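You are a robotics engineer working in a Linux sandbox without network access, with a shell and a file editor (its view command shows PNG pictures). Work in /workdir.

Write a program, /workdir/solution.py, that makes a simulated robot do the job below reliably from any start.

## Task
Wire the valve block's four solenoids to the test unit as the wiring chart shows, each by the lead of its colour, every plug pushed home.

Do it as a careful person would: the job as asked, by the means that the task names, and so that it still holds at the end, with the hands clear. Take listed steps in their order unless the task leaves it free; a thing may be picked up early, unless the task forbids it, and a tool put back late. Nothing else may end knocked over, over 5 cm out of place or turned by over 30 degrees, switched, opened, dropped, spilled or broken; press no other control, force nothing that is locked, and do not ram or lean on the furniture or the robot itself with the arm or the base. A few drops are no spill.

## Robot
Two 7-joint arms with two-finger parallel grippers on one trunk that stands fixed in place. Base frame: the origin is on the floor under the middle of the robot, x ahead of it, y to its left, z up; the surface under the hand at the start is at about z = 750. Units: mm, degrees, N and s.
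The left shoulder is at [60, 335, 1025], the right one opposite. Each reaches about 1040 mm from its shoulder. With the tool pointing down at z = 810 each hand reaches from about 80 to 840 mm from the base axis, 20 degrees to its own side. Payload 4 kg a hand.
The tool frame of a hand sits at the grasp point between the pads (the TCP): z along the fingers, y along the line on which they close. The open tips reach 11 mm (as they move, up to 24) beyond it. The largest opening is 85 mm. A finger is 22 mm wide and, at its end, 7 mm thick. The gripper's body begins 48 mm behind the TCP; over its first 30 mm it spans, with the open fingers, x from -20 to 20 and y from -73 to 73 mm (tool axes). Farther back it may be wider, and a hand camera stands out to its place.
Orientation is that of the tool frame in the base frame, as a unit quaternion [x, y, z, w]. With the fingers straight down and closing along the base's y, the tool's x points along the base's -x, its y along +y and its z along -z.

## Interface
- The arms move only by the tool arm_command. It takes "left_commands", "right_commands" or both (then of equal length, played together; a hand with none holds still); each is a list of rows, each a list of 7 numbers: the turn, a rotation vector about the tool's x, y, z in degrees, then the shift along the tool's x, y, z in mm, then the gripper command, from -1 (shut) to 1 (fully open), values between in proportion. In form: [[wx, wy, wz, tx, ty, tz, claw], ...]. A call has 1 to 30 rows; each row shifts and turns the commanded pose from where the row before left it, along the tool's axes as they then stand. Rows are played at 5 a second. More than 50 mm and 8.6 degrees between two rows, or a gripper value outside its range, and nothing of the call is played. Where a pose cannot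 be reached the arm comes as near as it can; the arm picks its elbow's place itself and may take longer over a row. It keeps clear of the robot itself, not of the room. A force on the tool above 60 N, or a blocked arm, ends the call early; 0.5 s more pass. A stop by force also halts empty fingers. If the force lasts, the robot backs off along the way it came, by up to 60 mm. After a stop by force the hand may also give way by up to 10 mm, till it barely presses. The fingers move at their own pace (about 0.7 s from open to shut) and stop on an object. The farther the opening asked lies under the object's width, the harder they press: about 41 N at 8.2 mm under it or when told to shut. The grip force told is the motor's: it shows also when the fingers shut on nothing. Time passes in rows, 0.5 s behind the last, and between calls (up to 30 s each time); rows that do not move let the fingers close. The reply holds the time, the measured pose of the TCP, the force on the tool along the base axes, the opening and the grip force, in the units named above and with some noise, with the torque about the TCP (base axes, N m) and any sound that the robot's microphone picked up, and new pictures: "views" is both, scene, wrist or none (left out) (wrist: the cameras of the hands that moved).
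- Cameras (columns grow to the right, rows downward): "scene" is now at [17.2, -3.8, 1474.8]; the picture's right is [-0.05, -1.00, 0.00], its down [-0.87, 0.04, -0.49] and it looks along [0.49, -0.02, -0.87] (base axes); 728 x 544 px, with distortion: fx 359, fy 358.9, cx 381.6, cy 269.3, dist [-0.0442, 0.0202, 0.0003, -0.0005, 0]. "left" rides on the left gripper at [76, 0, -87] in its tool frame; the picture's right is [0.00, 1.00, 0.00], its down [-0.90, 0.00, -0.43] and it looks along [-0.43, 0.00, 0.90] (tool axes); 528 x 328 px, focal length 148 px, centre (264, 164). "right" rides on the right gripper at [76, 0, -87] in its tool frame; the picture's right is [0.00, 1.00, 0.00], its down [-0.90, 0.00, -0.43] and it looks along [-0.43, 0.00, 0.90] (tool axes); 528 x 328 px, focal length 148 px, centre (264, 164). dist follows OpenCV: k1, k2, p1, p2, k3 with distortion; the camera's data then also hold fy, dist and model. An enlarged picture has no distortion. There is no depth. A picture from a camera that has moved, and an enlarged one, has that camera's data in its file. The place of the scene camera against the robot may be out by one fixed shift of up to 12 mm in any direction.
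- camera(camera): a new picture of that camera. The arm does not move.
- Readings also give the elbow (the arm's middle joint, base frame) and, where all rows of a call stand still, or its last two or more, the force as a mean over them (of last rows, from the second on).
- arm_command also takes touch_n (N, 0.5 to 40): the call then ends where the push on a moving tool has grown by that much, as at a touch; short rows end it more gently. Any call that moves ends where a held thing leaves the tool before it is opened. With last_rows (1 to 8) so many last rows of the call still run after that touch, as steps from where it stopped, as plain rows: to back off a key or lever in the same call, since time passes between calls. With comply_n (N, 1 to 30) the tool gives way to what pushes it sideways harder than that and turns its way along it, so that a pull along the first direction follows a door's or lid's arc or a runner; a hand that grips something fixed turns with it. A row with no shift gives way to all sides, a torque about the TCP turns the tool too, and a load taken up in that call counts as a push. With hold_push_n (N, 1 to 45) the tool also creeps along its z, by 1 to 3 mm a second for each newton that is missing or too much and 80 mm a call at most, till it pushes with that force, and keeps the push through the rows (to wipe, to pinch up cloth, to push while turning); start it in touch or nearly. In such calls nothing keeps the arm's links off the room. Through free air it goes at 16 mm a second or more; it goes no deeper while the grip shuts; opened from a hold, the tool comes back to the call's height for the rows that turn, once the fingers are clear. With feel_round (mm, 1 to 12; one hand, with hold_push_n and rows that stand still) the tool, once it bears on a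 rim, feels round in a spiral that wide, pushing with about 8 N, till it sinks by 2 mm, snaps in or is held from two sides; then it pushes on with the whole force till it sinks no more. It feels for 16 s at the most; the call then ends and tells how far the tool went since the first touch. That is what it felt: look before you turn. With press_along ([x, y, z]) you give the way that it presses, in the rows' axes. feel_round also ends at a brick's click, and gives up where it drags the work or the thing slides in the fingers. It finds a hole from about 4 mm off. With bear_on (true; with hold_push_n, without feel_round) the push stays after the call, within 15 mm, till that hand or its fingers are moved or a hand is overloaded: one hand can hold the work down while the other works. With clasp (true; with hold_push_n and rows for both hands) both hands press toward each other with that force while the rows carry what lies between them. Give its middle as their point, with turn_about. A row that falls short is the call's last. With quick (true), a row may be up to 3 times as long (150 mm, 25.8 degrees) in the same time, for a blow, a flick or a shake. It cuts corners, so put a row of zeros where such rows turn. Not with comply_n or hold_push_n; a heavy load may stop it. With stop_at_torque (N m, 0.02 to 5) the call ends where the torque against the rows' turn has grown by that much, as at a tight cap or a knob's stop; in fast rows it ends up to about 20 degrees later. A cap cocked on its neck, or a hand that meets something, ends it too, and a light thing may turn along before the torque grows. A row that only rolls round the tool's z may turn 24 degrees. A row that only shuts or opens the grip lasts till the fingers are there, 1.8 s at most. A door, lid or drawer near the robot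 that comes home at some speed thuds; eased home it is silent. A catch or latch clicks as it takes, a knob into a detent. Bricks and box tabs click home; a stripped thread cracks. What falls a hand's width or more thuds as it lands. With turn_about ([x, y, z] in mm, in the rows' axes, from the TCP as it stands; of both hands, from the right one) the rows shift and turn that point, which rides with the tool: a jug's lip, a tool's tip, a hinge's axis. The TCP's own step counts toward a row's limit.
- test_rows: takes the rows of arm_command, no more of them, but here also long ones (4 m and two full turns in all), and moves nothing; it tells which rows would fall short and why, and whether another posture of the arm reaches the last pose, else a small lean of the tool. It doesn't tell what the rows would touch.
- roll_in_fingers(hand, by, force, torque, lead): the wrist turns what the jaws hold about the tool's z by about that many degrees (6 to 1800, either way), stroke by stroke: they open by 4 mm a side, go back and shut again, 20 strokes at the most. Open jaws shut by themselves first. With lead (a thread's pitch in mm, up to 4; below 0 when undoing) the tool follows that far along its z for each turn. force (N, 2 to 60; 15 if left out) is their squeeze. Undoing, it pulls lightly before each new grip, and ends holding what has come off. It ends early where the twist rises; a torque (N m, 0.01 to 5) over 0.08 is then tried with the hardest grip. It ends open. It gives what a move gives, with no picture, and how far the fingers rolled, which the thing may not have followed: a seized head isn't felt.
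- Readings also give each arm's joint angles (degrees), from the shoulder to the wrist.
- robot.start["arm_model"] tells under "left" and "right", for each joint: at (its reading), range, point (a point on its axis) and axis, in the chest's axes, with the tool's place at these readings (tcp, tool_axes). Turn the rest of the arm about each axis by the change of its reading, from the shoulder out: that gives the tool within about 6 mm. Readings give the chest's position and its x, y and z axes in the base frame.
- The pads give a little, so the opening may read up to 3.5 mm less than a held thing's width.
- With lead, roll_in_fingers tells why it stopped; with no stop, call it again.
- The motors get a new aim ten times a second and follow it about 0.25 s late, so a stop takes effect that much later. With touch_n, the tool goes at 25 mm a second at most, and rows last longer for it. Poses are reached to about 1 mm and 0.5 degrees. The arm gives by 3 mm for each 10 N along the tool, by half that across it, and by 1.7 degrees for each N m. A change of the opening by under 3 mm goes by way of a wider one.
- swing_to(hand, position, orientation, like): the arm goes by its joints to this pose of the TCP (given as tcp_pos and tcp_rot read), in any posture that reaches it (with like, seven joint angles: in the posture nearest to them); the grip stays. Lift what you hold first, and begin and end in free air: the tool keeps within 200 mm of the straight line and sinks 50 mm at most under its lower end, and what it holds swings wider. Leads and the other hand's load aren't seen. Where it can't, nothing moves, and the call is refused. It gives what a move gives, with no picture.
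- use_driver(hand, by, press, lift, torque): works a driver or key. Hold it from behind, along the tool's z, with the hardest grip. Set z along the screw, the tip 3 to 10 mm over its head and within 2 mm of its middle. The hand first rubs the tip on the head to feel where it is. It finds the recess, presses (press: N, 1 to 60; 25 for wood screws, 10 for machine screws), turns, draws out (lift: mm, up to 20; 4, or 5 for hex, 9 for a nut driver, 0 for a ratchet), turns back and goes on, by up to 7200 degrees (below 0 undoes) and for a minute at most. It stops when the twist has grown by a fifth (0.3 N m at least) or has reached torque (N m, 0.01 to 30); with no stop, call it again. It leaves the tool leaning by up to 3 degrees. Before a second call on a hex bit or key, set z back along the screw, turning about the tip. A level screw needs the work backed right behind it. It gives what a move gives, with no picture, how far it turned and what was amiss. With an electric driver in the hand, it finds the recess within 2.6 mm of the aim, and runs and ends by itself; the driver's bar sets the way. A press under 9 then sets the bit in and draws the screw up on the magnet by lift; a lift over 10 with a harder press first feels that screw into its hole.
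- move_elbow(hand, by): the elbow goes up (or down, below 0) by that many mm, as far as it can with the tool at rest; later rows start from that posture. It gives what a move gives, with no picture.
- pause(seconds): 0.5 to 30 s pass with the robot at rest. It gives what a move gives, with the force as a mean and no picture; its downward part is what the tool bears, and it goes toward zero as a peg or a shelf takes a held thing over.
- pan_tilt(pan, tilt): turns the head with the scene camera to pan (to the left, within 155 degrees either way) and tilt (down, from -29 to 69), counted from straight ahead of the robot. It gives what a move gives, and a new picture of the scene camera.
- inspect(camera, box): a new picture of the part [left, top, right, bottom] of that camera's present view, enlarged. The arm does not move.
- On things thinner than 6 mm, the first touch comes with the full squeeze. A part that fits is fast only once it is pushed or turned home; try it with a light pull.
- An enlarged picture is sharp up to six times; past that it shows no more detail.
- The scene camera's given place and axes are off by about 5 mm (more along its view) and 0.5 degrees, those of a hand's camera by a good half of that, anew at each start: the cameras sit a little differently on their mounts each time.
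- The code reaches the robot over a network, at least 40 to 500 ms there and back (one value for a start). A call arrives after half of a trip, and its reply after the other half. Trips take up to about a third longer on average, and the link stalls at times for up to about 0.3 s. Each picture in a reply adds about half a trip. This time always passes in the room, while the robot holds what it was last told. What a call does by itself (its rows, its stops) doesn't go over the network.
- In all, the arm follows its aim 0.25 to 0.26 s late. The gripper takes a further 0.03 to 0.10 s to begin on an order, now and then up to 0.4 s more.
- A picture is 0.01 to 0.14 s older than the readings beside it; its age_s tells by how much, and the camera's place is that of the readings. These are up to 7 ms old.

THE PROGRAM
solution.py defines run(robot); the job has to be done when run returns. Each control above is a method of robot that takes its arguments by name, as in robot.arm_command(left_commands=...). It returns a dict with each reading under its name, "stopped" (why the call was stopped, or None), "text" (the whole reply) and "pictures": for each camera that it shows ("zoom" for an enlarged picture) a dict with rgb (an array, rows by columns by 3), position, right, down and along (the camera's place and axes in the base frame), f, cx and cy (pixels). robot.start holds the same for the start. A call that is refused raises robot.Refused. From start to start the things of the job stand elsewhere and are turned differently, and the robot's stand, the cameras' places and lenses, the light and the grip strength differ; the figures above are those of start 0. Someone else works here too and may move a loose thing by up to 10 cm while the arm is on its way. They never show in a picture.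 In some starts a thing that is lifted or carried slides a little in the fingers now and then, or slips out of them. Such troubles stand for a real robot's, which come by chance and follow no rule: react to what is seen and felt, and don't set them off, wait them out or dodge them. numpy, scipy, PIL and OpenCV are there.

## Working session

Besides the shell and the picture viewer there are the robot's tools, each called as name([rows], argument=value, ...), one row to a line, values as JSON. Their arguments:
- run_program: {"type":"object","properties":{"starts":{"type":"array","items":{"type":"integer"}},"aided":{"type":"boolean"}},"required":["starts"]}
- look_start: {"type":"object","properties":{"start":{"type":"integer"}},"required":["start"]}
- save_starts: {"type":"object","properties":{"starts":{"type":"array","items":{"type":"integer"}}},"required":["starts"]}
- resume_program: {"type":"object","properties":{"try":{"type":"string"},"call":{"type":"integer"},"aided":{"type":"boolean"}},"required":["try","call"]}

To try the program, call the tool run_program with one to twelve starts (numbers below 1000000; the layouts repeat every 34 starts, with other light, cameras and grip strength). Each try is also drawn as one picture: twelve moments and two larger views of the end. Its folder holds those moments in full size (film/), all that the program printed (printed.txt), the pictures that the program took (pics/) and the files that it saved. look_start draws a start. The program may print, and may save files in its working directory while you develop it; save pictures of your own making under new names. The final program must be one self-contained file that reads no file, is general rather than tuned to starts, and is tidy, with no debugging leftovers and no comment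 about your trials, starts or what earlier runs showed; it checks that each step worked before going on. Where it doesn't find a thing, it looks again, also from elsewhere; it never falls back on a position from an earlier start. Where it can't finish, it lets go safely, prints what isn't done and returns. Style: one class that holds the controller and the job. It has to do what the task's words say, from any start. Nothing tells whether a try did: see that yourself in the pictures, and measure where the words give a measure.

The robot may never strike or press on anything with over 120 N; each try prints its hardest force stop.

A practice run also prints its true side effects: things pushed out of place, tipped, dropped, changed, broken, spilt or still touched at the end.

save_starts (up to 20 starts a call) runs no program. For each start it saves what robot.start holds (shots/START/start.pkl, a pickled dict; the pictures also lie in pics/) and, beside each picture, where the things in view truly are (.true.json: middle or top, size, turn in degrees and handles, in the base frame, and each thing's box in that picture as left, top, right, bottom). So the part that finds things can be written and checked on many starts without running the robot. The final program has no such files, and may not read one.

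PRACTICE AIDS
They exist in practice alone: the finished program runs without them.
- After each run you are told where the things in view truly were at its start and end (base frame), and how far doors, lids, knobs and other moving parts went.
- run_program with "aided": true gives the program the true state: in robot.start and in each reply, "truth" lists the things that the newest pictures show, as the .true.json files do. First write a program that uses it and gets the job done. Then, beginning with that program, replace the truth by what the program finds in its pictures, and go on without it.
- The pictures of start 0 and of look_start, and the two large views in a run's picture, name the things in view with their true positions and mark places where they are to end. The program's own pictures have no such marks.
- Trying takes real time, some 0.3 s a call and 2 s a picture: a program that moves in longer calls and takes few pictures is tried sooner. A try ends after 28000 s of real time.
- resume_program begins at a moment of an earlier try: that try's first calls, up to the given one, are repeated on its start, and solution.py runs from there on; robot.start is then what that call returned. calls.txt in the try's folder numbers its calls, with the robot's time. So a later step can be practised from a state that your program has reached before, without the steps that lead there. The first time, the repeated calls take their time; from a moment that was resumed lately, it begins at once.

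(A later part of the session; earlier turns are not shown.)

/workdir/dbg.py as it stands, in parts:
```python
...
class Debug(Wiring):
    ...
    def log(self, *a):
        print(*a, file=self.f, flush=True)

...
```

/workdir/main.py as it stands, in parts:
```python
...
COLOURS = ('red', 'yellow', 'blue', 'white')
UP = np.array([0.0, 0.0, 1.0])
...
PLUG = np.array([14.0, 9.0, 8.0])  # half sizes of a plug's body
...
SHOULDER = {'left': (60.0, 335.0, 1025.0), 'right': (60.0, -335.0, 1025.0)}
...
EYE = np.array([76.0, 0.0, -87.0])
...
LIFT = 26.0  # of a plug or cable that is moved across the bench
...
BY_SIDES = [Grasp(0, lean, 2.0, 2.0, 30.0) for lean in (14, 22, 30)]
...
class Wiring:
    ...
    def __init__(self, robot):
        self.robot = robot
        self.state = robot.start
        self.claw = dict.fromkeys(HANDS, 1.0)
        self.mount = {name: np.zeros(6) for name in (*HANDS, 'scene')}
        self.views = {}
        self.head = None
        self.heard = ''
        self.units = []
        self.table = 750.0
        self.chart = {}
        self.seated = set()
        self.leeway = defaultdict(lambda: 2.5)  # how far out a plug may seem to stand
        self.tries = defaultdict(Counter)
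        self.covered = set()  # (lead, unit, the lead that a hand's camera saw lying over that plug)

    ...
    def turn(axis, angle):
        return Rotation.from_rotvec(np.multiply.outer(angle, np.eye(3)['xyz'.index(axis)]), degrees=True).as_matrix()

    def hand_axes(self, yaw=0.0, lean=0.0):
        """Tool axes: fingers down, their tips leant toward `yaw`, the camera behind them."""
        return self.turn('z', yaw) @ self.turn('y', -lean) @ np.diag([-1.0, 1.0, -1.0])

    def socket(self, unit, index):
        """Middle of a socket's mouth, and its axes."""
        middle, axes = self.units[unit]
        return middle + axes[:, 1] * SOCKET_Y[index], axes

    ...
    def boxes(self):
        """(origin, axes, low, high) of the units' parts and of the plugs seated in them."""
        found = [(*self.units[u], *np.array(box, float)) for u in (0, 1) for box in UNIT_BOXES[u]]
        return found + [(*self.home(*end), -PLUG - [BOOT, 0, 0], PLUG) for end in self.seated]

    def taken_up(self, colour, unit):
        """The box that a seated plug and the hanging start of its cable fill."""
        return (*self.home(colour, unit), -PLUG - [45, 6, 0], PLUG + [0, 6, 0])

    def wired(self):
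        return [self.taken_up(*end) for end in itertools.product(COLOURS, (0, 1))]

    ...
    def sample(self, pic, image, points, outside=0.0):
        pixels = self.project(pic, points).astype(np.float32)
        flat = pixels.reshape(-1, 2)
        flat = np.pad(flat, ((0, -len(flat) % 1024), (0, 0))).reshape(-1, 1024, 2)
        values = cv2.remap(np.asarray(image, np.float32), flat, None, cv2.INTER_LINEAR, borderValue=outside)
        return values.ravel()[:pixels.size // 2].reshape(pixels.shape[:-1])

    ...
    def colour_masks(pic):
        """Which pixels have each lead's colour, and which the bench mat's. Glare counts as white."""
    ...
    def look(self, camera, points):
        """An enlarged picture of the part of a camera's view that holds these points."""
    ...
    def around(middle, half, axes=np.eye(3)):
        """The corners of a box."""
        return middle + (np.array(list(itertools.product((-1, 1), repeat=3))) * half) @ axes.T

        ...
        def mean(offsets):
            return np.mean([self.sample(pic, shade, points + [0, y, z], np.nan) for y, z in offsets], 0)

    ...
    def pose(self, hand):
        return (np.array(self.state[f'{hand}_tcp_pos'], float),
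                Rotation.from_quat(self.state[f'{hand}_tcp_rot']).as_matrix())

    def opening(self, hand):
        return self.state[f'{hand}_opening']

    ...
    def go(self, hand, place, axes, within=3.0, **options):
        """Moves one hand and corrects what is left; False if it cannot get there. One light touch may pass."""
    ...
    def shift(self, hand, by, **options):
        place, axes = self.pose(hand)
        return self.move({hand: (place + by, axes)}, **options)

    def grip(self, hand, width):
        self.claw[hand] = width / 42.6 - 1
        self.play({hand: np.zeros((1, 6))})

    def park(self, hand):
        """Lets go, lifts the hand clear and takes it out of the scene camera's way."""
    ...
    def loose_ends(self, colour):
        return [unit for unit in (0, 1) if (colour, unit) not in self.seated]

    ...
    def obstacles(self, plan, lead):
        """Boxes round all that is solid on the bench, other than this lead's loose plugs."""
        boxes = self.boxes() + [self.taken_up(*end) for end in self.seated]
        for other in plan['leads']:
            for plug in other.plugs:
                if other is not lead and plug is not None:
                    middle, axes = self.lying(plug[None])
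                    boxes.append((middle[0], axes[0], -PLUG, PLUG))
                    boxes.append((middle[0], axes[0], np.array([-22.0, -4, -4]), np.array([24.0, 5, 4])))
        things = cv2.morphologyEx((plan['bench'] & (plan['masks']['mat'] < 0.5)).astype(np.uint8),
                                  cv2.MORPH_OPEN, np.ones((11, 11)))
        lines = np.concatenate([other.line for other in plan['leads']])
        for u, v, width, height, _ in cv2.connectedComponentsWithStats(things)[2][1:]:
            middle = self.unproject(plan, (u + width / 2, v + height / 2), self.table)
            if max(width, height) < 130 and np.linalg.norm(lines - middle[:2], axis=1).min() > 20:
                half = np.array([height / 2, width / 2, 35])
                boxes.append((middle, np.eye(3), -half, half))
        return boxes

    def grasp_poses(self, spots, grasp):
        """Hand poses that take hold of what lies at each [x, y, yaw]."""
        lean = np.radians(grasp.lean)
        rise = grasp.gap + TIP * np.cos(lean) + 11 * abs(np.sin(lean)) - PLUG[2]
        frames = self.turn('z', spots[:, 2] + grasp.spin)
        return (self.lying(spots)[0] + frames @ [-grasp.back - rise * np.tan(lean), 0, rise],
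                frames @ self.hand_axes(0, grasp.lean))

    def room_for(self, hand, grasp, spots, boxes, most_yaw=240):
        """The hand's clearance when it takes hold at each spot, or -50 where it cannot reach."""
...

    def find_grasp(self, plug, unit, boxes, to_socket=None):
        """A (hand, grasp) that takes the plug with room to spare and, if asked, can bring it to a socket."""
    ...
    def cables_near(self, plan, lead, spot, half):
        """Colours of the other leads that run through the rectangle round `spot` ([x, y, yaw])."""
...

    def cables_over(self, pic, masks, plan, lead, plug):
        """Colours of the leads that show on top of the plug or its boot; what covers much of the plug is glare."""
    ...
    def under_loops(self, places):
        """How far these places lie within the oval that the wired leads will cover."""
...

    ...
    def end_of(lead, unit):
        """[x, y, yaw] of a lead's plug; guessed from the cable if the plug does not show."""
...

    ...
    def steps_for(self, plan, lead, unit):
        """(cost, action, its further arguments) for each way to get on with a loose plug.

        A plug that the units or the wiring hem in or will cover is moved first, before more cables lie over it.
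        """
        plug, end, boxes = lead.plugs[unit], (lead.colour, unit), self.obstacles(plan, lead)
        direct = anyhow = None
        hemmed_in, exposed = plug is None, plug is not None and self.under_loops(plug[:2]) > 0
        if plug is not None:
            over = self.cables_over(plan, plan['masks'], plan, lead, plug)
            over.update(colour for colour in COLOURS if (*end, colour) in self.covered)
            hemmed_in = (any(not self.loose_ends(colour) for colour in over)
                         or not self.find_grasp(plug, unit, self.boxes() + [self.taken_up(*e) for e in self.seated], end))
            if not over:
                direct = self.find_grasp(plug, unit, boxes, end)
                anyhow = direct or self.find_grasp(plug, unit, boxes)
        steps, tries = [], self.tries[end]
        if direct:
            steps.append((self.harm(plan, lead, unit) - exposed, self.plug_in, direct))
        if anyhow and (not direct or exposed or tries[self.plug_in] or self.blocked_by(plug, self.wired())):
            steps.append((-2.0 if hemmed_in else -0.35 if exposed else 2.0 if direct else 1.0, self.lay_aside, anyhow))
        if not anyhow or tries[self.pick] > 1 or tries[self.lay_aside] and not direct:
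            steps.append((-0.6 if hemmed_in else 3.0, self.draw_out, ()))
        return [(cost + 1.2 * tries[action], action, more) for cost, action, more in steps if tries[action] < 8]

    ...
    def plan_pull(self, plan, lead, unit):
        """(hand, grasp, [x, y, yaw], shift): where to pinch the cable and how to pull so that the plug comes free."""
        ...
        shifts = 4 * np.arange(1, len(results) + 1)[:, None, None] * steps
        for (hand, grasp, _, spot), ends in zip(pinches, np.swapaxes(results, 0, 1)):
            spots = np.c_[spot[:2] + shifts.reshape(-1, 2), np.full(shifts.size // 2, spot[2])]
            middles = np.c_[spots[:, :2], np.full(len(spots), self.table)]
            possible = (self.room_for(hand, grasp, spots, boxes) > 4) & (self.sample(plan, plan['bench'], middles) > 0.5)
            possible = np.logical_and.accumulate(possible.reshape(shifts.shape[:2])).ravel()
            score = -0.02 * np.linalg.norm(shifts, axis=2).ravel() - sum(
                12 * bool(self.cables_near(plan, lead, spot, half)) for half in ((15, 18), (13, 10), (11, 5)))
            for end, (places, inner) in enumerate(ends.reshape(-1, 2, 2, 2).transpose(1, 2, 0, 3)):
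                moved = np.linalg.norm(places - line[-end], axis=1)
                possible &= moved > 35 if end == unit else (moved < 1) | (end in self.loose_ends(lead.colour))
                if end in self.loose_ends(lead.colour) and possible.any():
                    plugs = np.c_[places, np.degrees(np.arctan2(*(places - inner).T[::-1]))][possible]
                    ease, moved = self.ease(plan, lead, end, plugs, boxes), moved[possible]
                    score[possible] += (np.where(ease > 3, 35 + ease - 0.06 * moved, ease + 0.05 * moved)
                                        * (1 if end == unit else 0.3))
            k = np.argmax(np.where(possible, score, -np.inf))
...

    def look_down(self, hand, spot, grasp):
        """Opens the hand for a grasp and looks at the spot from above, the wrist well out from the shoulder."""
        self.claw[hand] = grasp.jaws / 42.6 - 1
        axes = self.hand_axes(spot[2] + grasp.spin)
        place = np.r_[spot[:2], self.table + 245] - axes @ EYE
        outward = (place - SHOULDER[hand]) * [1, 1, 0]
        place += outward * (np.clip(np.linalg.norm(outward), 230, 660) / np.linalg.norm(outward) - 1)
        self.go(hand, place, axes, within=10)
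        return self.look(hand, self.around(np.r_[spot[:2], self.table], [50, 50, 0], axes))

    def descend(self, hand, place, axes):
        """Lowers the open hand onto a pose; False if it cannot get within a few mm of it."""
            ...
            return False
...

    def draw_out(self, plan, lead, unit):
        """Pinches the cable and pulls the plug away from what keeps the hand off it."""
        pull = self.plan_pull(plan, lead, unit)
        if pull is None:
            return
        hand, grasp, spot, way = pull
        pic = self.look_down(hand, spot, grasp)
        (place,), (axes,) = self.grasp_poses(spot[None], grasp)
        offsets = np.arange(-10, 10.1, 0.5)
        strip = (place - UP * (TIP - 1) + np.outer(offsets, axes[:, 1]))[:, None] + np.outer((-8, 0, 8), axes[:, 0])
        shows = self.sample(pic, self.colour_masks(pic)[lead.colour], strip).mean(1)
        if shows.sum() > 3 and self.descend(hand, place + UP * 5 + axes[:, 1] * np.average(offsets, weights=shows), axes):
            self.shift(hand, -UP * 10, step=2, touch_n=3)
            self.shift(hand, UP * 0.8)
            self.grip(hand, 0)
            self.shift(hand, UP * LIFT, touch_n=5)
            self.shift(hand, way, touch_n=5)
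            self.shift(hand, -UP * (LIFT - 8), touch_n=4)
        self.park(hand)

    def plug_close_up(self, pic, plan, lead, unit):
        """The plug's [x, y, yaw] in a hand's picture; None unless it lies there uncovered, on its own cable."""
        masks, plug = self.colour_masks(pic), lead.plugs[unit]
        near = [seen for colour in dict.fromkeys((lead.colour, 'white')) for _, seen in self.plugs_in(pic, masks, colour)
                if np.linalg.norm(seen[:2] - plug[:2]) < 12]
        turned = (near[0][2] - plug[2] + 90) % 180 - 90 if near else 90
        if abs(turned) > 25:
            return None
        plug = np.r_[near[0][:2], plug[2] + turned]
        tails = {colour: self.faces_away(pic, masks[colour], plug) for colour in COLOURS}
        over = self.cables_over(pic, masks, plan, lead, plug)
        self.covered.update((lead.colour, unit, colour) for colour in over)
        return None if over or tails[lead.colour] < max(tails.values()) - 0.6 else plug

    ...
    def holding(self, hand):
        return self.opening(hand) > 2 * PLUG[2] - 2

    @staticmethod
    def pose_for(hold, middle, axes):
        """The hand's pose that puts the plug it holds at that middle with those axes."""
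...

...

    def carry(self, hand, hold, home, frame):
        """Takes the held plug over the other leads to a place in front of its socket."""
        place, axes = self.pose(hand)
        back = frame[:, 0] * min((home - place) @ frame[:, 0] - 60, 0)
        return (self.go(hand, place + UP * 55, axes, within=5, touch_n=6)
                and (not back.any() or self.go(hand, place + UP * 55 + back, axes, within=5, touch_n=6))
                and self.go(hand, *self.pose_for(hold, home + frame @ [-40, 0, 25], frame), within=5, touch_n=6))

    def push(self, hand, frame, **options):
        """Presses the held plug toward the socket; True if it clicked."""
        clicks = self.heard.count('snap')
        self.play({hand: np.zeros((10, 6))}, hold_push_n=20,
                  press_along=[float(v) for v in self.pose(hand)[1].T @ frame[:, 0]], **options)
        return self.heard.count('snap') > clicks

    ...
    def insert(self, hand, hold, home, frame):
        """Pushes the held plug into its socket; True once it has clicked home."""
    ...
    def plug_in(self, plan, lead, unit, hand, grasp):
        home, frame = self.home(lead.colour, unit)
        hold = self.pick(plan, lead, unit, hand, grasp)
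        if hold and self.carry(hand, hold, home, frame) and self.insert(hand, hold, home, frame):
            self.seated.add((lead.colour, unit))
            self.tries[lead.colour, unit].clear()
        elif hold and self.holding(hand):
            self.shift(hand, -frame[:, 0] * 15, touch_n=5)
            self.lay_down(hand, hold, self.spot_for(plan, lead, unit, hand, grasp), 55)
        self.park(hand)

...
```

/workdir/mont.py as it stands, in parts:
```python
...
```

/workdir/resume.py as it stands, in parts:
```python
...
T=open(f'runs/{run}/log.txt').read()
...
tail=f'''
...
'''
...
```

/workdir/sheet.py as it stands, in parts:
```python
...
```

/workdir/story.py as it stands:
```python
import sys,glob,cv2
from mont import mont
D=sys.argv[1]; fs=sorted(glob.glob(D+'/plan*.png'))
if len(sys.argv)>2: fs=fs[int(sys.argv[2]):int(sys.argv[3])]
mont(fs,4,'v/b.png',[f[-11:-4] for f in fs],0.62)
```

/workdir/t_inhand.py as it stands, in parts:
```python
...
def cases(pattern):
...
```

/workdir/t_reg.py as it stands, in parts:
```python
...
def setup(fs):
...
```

View /workdir/v/b.png

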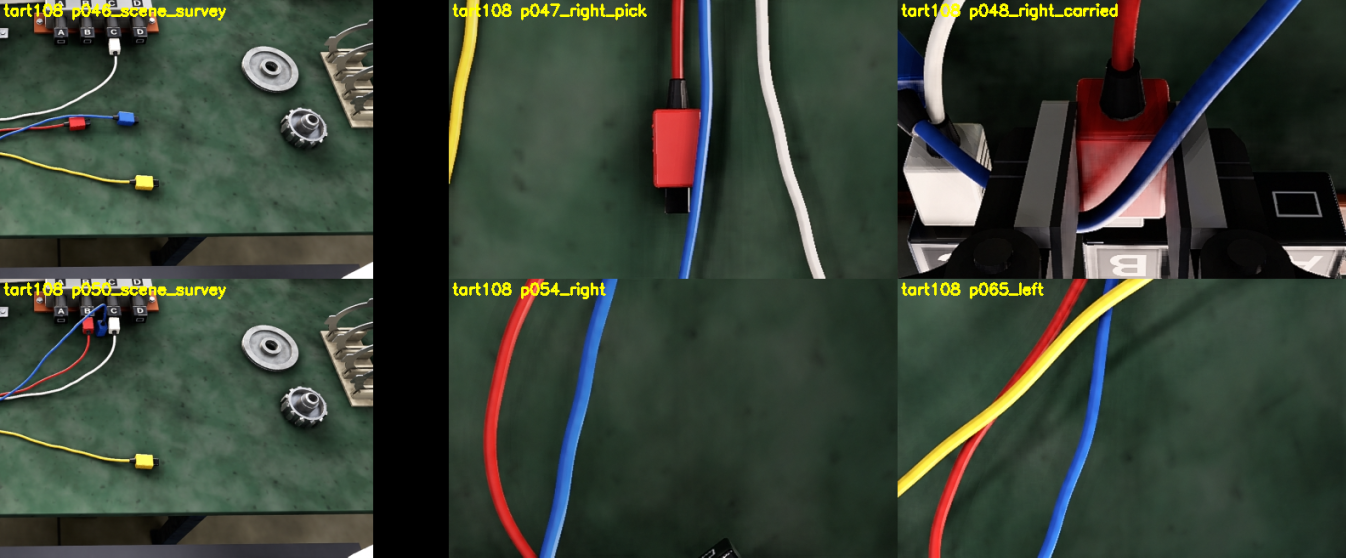

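```bash
cd /workdir && python - <<'EOF'
s=open('main.py').read()
def rep(a,b,n=1):
    global s
    assert s.count(a)==n,(a,s.count(a))
    s=s.replace(a,b)
a=s.index("        plug, end, boxes = lead.plugs[unit], (lead.colour, unit), self.obstacles(plan, lead)\n")
b=s.index("        steps, tries = [], self.tries[end]\n")
s=s[:a]+'''        plug, end, boxes = self.end_of(lead, unit), (lead.colour, unit), self.obstacles(plan, lead)
        direct = anyhow = None
        if lead.plugs[unit] is None:
            over = self.cables_near(plan, lead, plug, 25)
        else:
            over = self.cables_over(plan, plan['masks'], plan, lead, plug)
            over.update(colour for colour in COLOURS if (*end, colour) in self.covered)
            if not over:
                direct = self.find_grasp(plug, unit, boxes, end)
                anyhow = direct or self.find_grasp(plug, unit, boxes)
        exposed = self.under_loops(plug[:2]) > 0
        hemmed_in = (any(not self.loose_ends(colour) for colour in over)
                     or not self.find_grasp(plug, unit, self.fixtures(), end))
'''+s[b:]
rep('''    def wired(self):
''','''    def fixtures(self):
        return self.boxes() + [self.taken_up(*end) for end in self.seated]

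    def wired(self):
''')
rep("        boxes = self.boxes() + [self.taken_up(*end) for end in self.seated]\n","        boxes = self.fixtures()\n")

rep('''    def look_down(self, hand, spot, grasp):
        """Opens the hand for a grasp and looks at the spot from above, the wrist well out from the shoulder."""
        self.claw[hand] = grasp.jaws / 42.6 - 1
        axes = self.hand_axes(spot[2] + grasp.spin)
        place = np.r_[spot[:2], self.table + 245] - axes @ EYE
        outward = (place - SHOULDER[hand]) * [1, 1, 0]
        place += outward * (np.clip(np.linalg.norm(outward), 230, 660) / np.linalg.norm(outward) - 1)
        self.go(hand, place, axes, within=10)
        return self.look(hand, self.around(np.r_[spot[:2], self.table], [50, 50, 0], axes))
''','''    def look_down(self, hand, spot, grasp, aside=0.0):
        """Opens the hand for a grasp and looks at the spot from above, the wrist well out from the shoulder."""
        self.claw[hand] = grasp.jaws / 42.6 - 1
        axes = self.hand_axes(spot[2] + grasp.spin)
        place = np.r_[spot[:2], self.table + 245] - axes @ EYE
        outward = (place - SHOULDER[hand]) * [1, 1, 0]
        place += outward * (np.clip(np.linalg.norm(outward), 230, 660) / np.linalg.norm(outward) - 1)
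        self.go(hand, place + aside * axes[:, 1], axes, within=10)
        return self.look(hand, self.around(np.r_[spot[:2], self.table], [50, 50, 0], axes))
''')
a=s.index("    def draw_out(self"); b=s.index("    def plug_close_up(")
s=s[:a]+'''    def find_cable(self, plan, lead, hand, grasp, spot):
        """The point of the cable that the plan shows at the spot, by a look from either side: it may hang in the air."""
        along, across, _ = self.turn('z', spot[2]).T
        ray = plan['position'] - np.r_[spot[:2], self.table + 2]
        rise, aside = np.mgrid[-2:60, -10:10.1:0.5].reshape(2, -1, 1)
        points = plan['position'] + ray * (rise / ray[2] - 1) + aside * across
        shows = 1
        for side in (35, -35):
            pic = self.look_down(hand, spot, grasp, side)
            shows *= self.sample(pic, self.colour_masks(pic)[lead.colour],
                                 points[:, None] + np.outer((-4, 0, 4), along)).mean(1)
        return np.average(points, 0, shows) if shows.sum() > 10 else None

    def draw_out(self, plan, lead, unit):
        """Pinches the cable and pulls the plug away from what keeps the hand off it."""
        pull = self.plan_pull(plan, lead, unit)
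        if pull is None:
            return
        hand, grasp, spot, way = pull
        self.pinched[lead.colour, unit].append(spot[:2])
        point = self.find_cable(plan, lead, hand, grasp, spot)
        if point is not None:
            spot, rise = np.r_[point[:2], spot[2]][None], max(point[2] - self.table - 7, 0)
            grasp = grasp._replace(gap=grasp.gap + rise)
            (place,), (axes,) = self.grasp_poses(spot, grasp)
            if self.room_for(hand, grasp, spot, self.boxes())[0] > 2 and self.descend(hand, place + UP * 5, axes):
                self.shift(hand, -UP * 10, step=2, touch_n=3)
                self.shift(hand, UP * 0.8)
                self.grip(hand, 0)
                self.shift(hand, UP * (LIFT + rise), touch_n=5)
                self.shift(hand, way, touch_n=5)
                self.shift(hand, -UP * (LIFT + 2 * rise - 8), touch_n=4)
        self.park(hand)

'''+s[b:]
rep('''        self.covered = set()''','''        self.pinched = defaultdict(list)  # where a cable was taken hold of to free that plug
        self.covered = set()''')
rep('''            for end, (places, inner) in enumerate(''','''            score -= 25 * sum(np.linalg.norm(spot[:2] - earlier) < 30 for earlier in self.pinched[lead.colour, unit])
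            for end, (places, inner) in enumerate(''')

a=s.index("    def carry(self"); b=s.index("    def push(self")
s=s[:a]+'''    def look_at_held(self, hand, hold):
        place, axes = self.pose(hand)
        return self.look(hand, self.around(place + axes @ hold[0], [26, 26, 12], axes))

    def lift_out(self, plan, lead, unit, hand, hold):
        """Lifts the held plug over the other leads; sets it back if one of them comes along on top of it."""
        place, axes = self.pose(hand)
        if not self.go(hand, place + UP * 55, axes, within=5, touch_n=6):
            return False
        over = self.cables_near(plan, lead, lead.plugs[unit], (26, 18))
        if over:
            pic, (now, tool) = self.look_at_held(hand, hold), self.pose(hand)
            top = now + (hold[0] + np.mgrid[-10:11, -7:8, 8:9].reshape(3, -1).T @ hold[1].T) @ tool.T
            masks = self.colour_masks(pic)
            over = [colour for colour in over if 0.08 < self.sample(pic, masks[colour], top).mean() < 0.5]
        if over:
            self.covered.update((lead.colour, unit, colour) for colour in over)
            self.go(hand, place + UP, axes, touch_n=3)
            self.grip(hand, BY_SIDES[0].jaws)
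        return not over

    def carry(self, hand, hold, home, frame):
        """Takes the lifted plug to a place in front of its socket."""
        place, axes = self.pose(hand)
        back = frame[:, 0] * min((home - place) @ frame[:, 0] - 60, 0)
        return ((not back.any() or self.go(hand, place + back, axes, within=5, touch_n=6))
                and self.go(hand, *self.pose_for(hold, home + frame @ [-40, 0, 25], frame), within=5, touch_n=6))

'''+s[b:]
rep('''        place, axes = self.pose(hand)
        pic = self.look(hand, self.around(place + axes @ hold[0], [26, 26, 12], axes))
        shade = cv2''','''        pic, (place, axes) = self.look_at_held(hand, hold), self.pose(hand)
        shade = cv2''')
rep('''        if hold and self.carry(hand, hold, home, frame) and self.insert(hand, hold, home, frame):
''','''        if (hold and self.lift_out(plan, lead, unit, hand, hold) and self.carry(hand, hold, home, frame)
                and self.insert(hand, hold, home, frame)):
''')
rep('''        return self.opening(hand) > 2 * PLUG[2] - 2
''','''        return self.claw[hand] == -1 and self.opening(hand) > 2 * PLUG[2] - 2
''')
open('main.py','w').write(s)
d=open('dbg.py').read()
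d=d.replace('''    def carry(self''','''    def lift_out(self, *a):
        self.ctx = '_lifted'
        r = super().lift_out(*a)
        self.ctx = ''
        if not r: self.log('LIFT FAILED', self.covered); self.story.append('!lift')
        return r

    def find_cable(self, *a):
        r = super().find_cable(*a)
        self.log('CABLE', None if r is None else r.round(1))
        self.story.append('(none)' if r is None else f'(h{r[2] - self.table:.0f})')
        return r

    def carry(self''')
open('dbg.py','w').write(d)
EOF
cat > t_top.py <<'EOF'
from t_inhand import *
def f(a):
    fn,hand,c,u,h0,d,tilt=a
    w,(pic,)=setup([fn]); place,axes=pic['pose'][hand]; frame=w.units[u][1]
    top=place+axes@h0+np.mgrid[-10:11,-7:8,8:9].reshape(3,-1).T@frame.T
    m=w.colour_masks(pic)
    return [0 if k==c else w.sample(pic,m[k],top).mean() for k in COLOURS]
if __name__=='__main__':
    A=cases('runs/01[1-48]*,runs/021*')
    with Pool(2) as P: R=np.array(P.map(f,A))
    print(len(A),((R>0.08)&(R<0.5)).sum(0),(R>=0.5).sum(0))
    for a,r in zip(A,R):
        if r[:3].max()>0.03: print(a[0][5:22],a[2],r.round(2))
EOF
OMP_NUM_THREADS=1 python t_top.py; python resume.py 021_start108 243 && python -c "import solution"
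```

```text
447 [ 0  0  1 75] [ 0  0  0 75]
021_start108/p048 red [0.   0.   0.17 0.17]
```

resume_program(try="021_start108", call=243, aided=true)

```text
start 108: the program ran to its end; ended at 1287 s after 502 calls; force stops 0; side effects: none; picture: runs/022_start108/film.png
truly, at the start (base frame, mm): red lead middle [452.0, -71.0, 753.0]; red plug middle [524.0, 167.0, 758.0], turned -8.0 degrees; red plug middle [385.0, -310.0, 758.0], turned 173.0 degrees; yellow lead middle [307.0, 80.0, 753.0]; yellow plug middle [332.0, 327.0, 758.0], turned -6.0 degrees; yellow plug middle [281.0, -166.0, 758.0], turned 174.0 degrees; blue lead middle [478.0, -39.0, 754.0]; blue plug middle [409.0, 198.0, 758.0], turned 18.0 degrees; blue plug middle [516.0, -281.0, 758.0], turned -168.0 degrees; white lead middle [508.0, 56.0, 753.0]; white plug middle [499.0, 303.0, 758.0], turned 2.0 degrees; white plug middle [519.0, -191.0, 758.0], turned -178.0 degrees; planet pinion middle [500.0, 500.0, 760.0], turned -90.0 degrees; needle bearing middle [435.0, 510.0, 760.0], turned -90.0 degrees; pinion washer middle [375.0, 510.0, 762.0], turned -90.0 degrees; pin cap middle [320.0, 510.0, 755.0], turned -90.0 degrees
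truly, at the end (base frame, mm): red lead middle [427.0, 92.0, 770.0]; red plug middle [521.0, 261.0, 792.0], turned -89.0 degrees; red plug middle [522.0, -86.0, 792.0], turned -91.0 degrees; yellow lead middle [448.0, 16.0, 779.0]; yellow plug middle [522.0, 213.0, 792.0], turned -88.0 degrees; yellow plug middle [522.0, -182.0, 792.0], turned -90.0 degrees; blue lead middle [347.0, 72.0, 763.0]; blue plug middle [522.0, 166.0, 792.0], turned -88.0 degrees; blue plug middle [360.0, -80.0, 759.0], turned 95.0 degrees; white lead middle [415.0, 26.0, 768.0]; white plug middle [522.0, 118.0, 792.0], turned -91.0 degrees; white plug middle [520.0, -132.0, 791.0], turned -97.0 degrees; lugged steel plate middle [396.0, -565.0, 812.0], turned -90.0 degrees; lugged steel plate middle [436.0, -565.0, 812.0], turned -90.0 degrees; lugged steel plate middle [476.0, -565.0, 812.0], turned -90.0 degrees; lugged steel plate middle [516.0, -565.0, 812.0], turned -90.0 degrees
seated 7 elbow 1323.1 aside-w0E draw-b1 (h6) w0 draw-b1 (h6) draw-b1 (none) draw-b1 (h6) POP r1@30 draw-b1 (h7) y1 draw-b1 (h5) draw-b1 (h17) b1 !pick(16) aside-b1 !pick(16) b1 !pick(16) aside-b1 !pick(16) b1 !pick(16) aside-b1 !pick(16) b1 !pick(16) aside-b1 !pick(16) b1 !pick(16) aside-b1 !pick(16) b1 !pick(16) aside-b1 !pick(16) b1 !pick(16) aside-b1 !pick(16) b1 !pick(16) aside-b1 !pick(16) draw-b1 (h13)
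```

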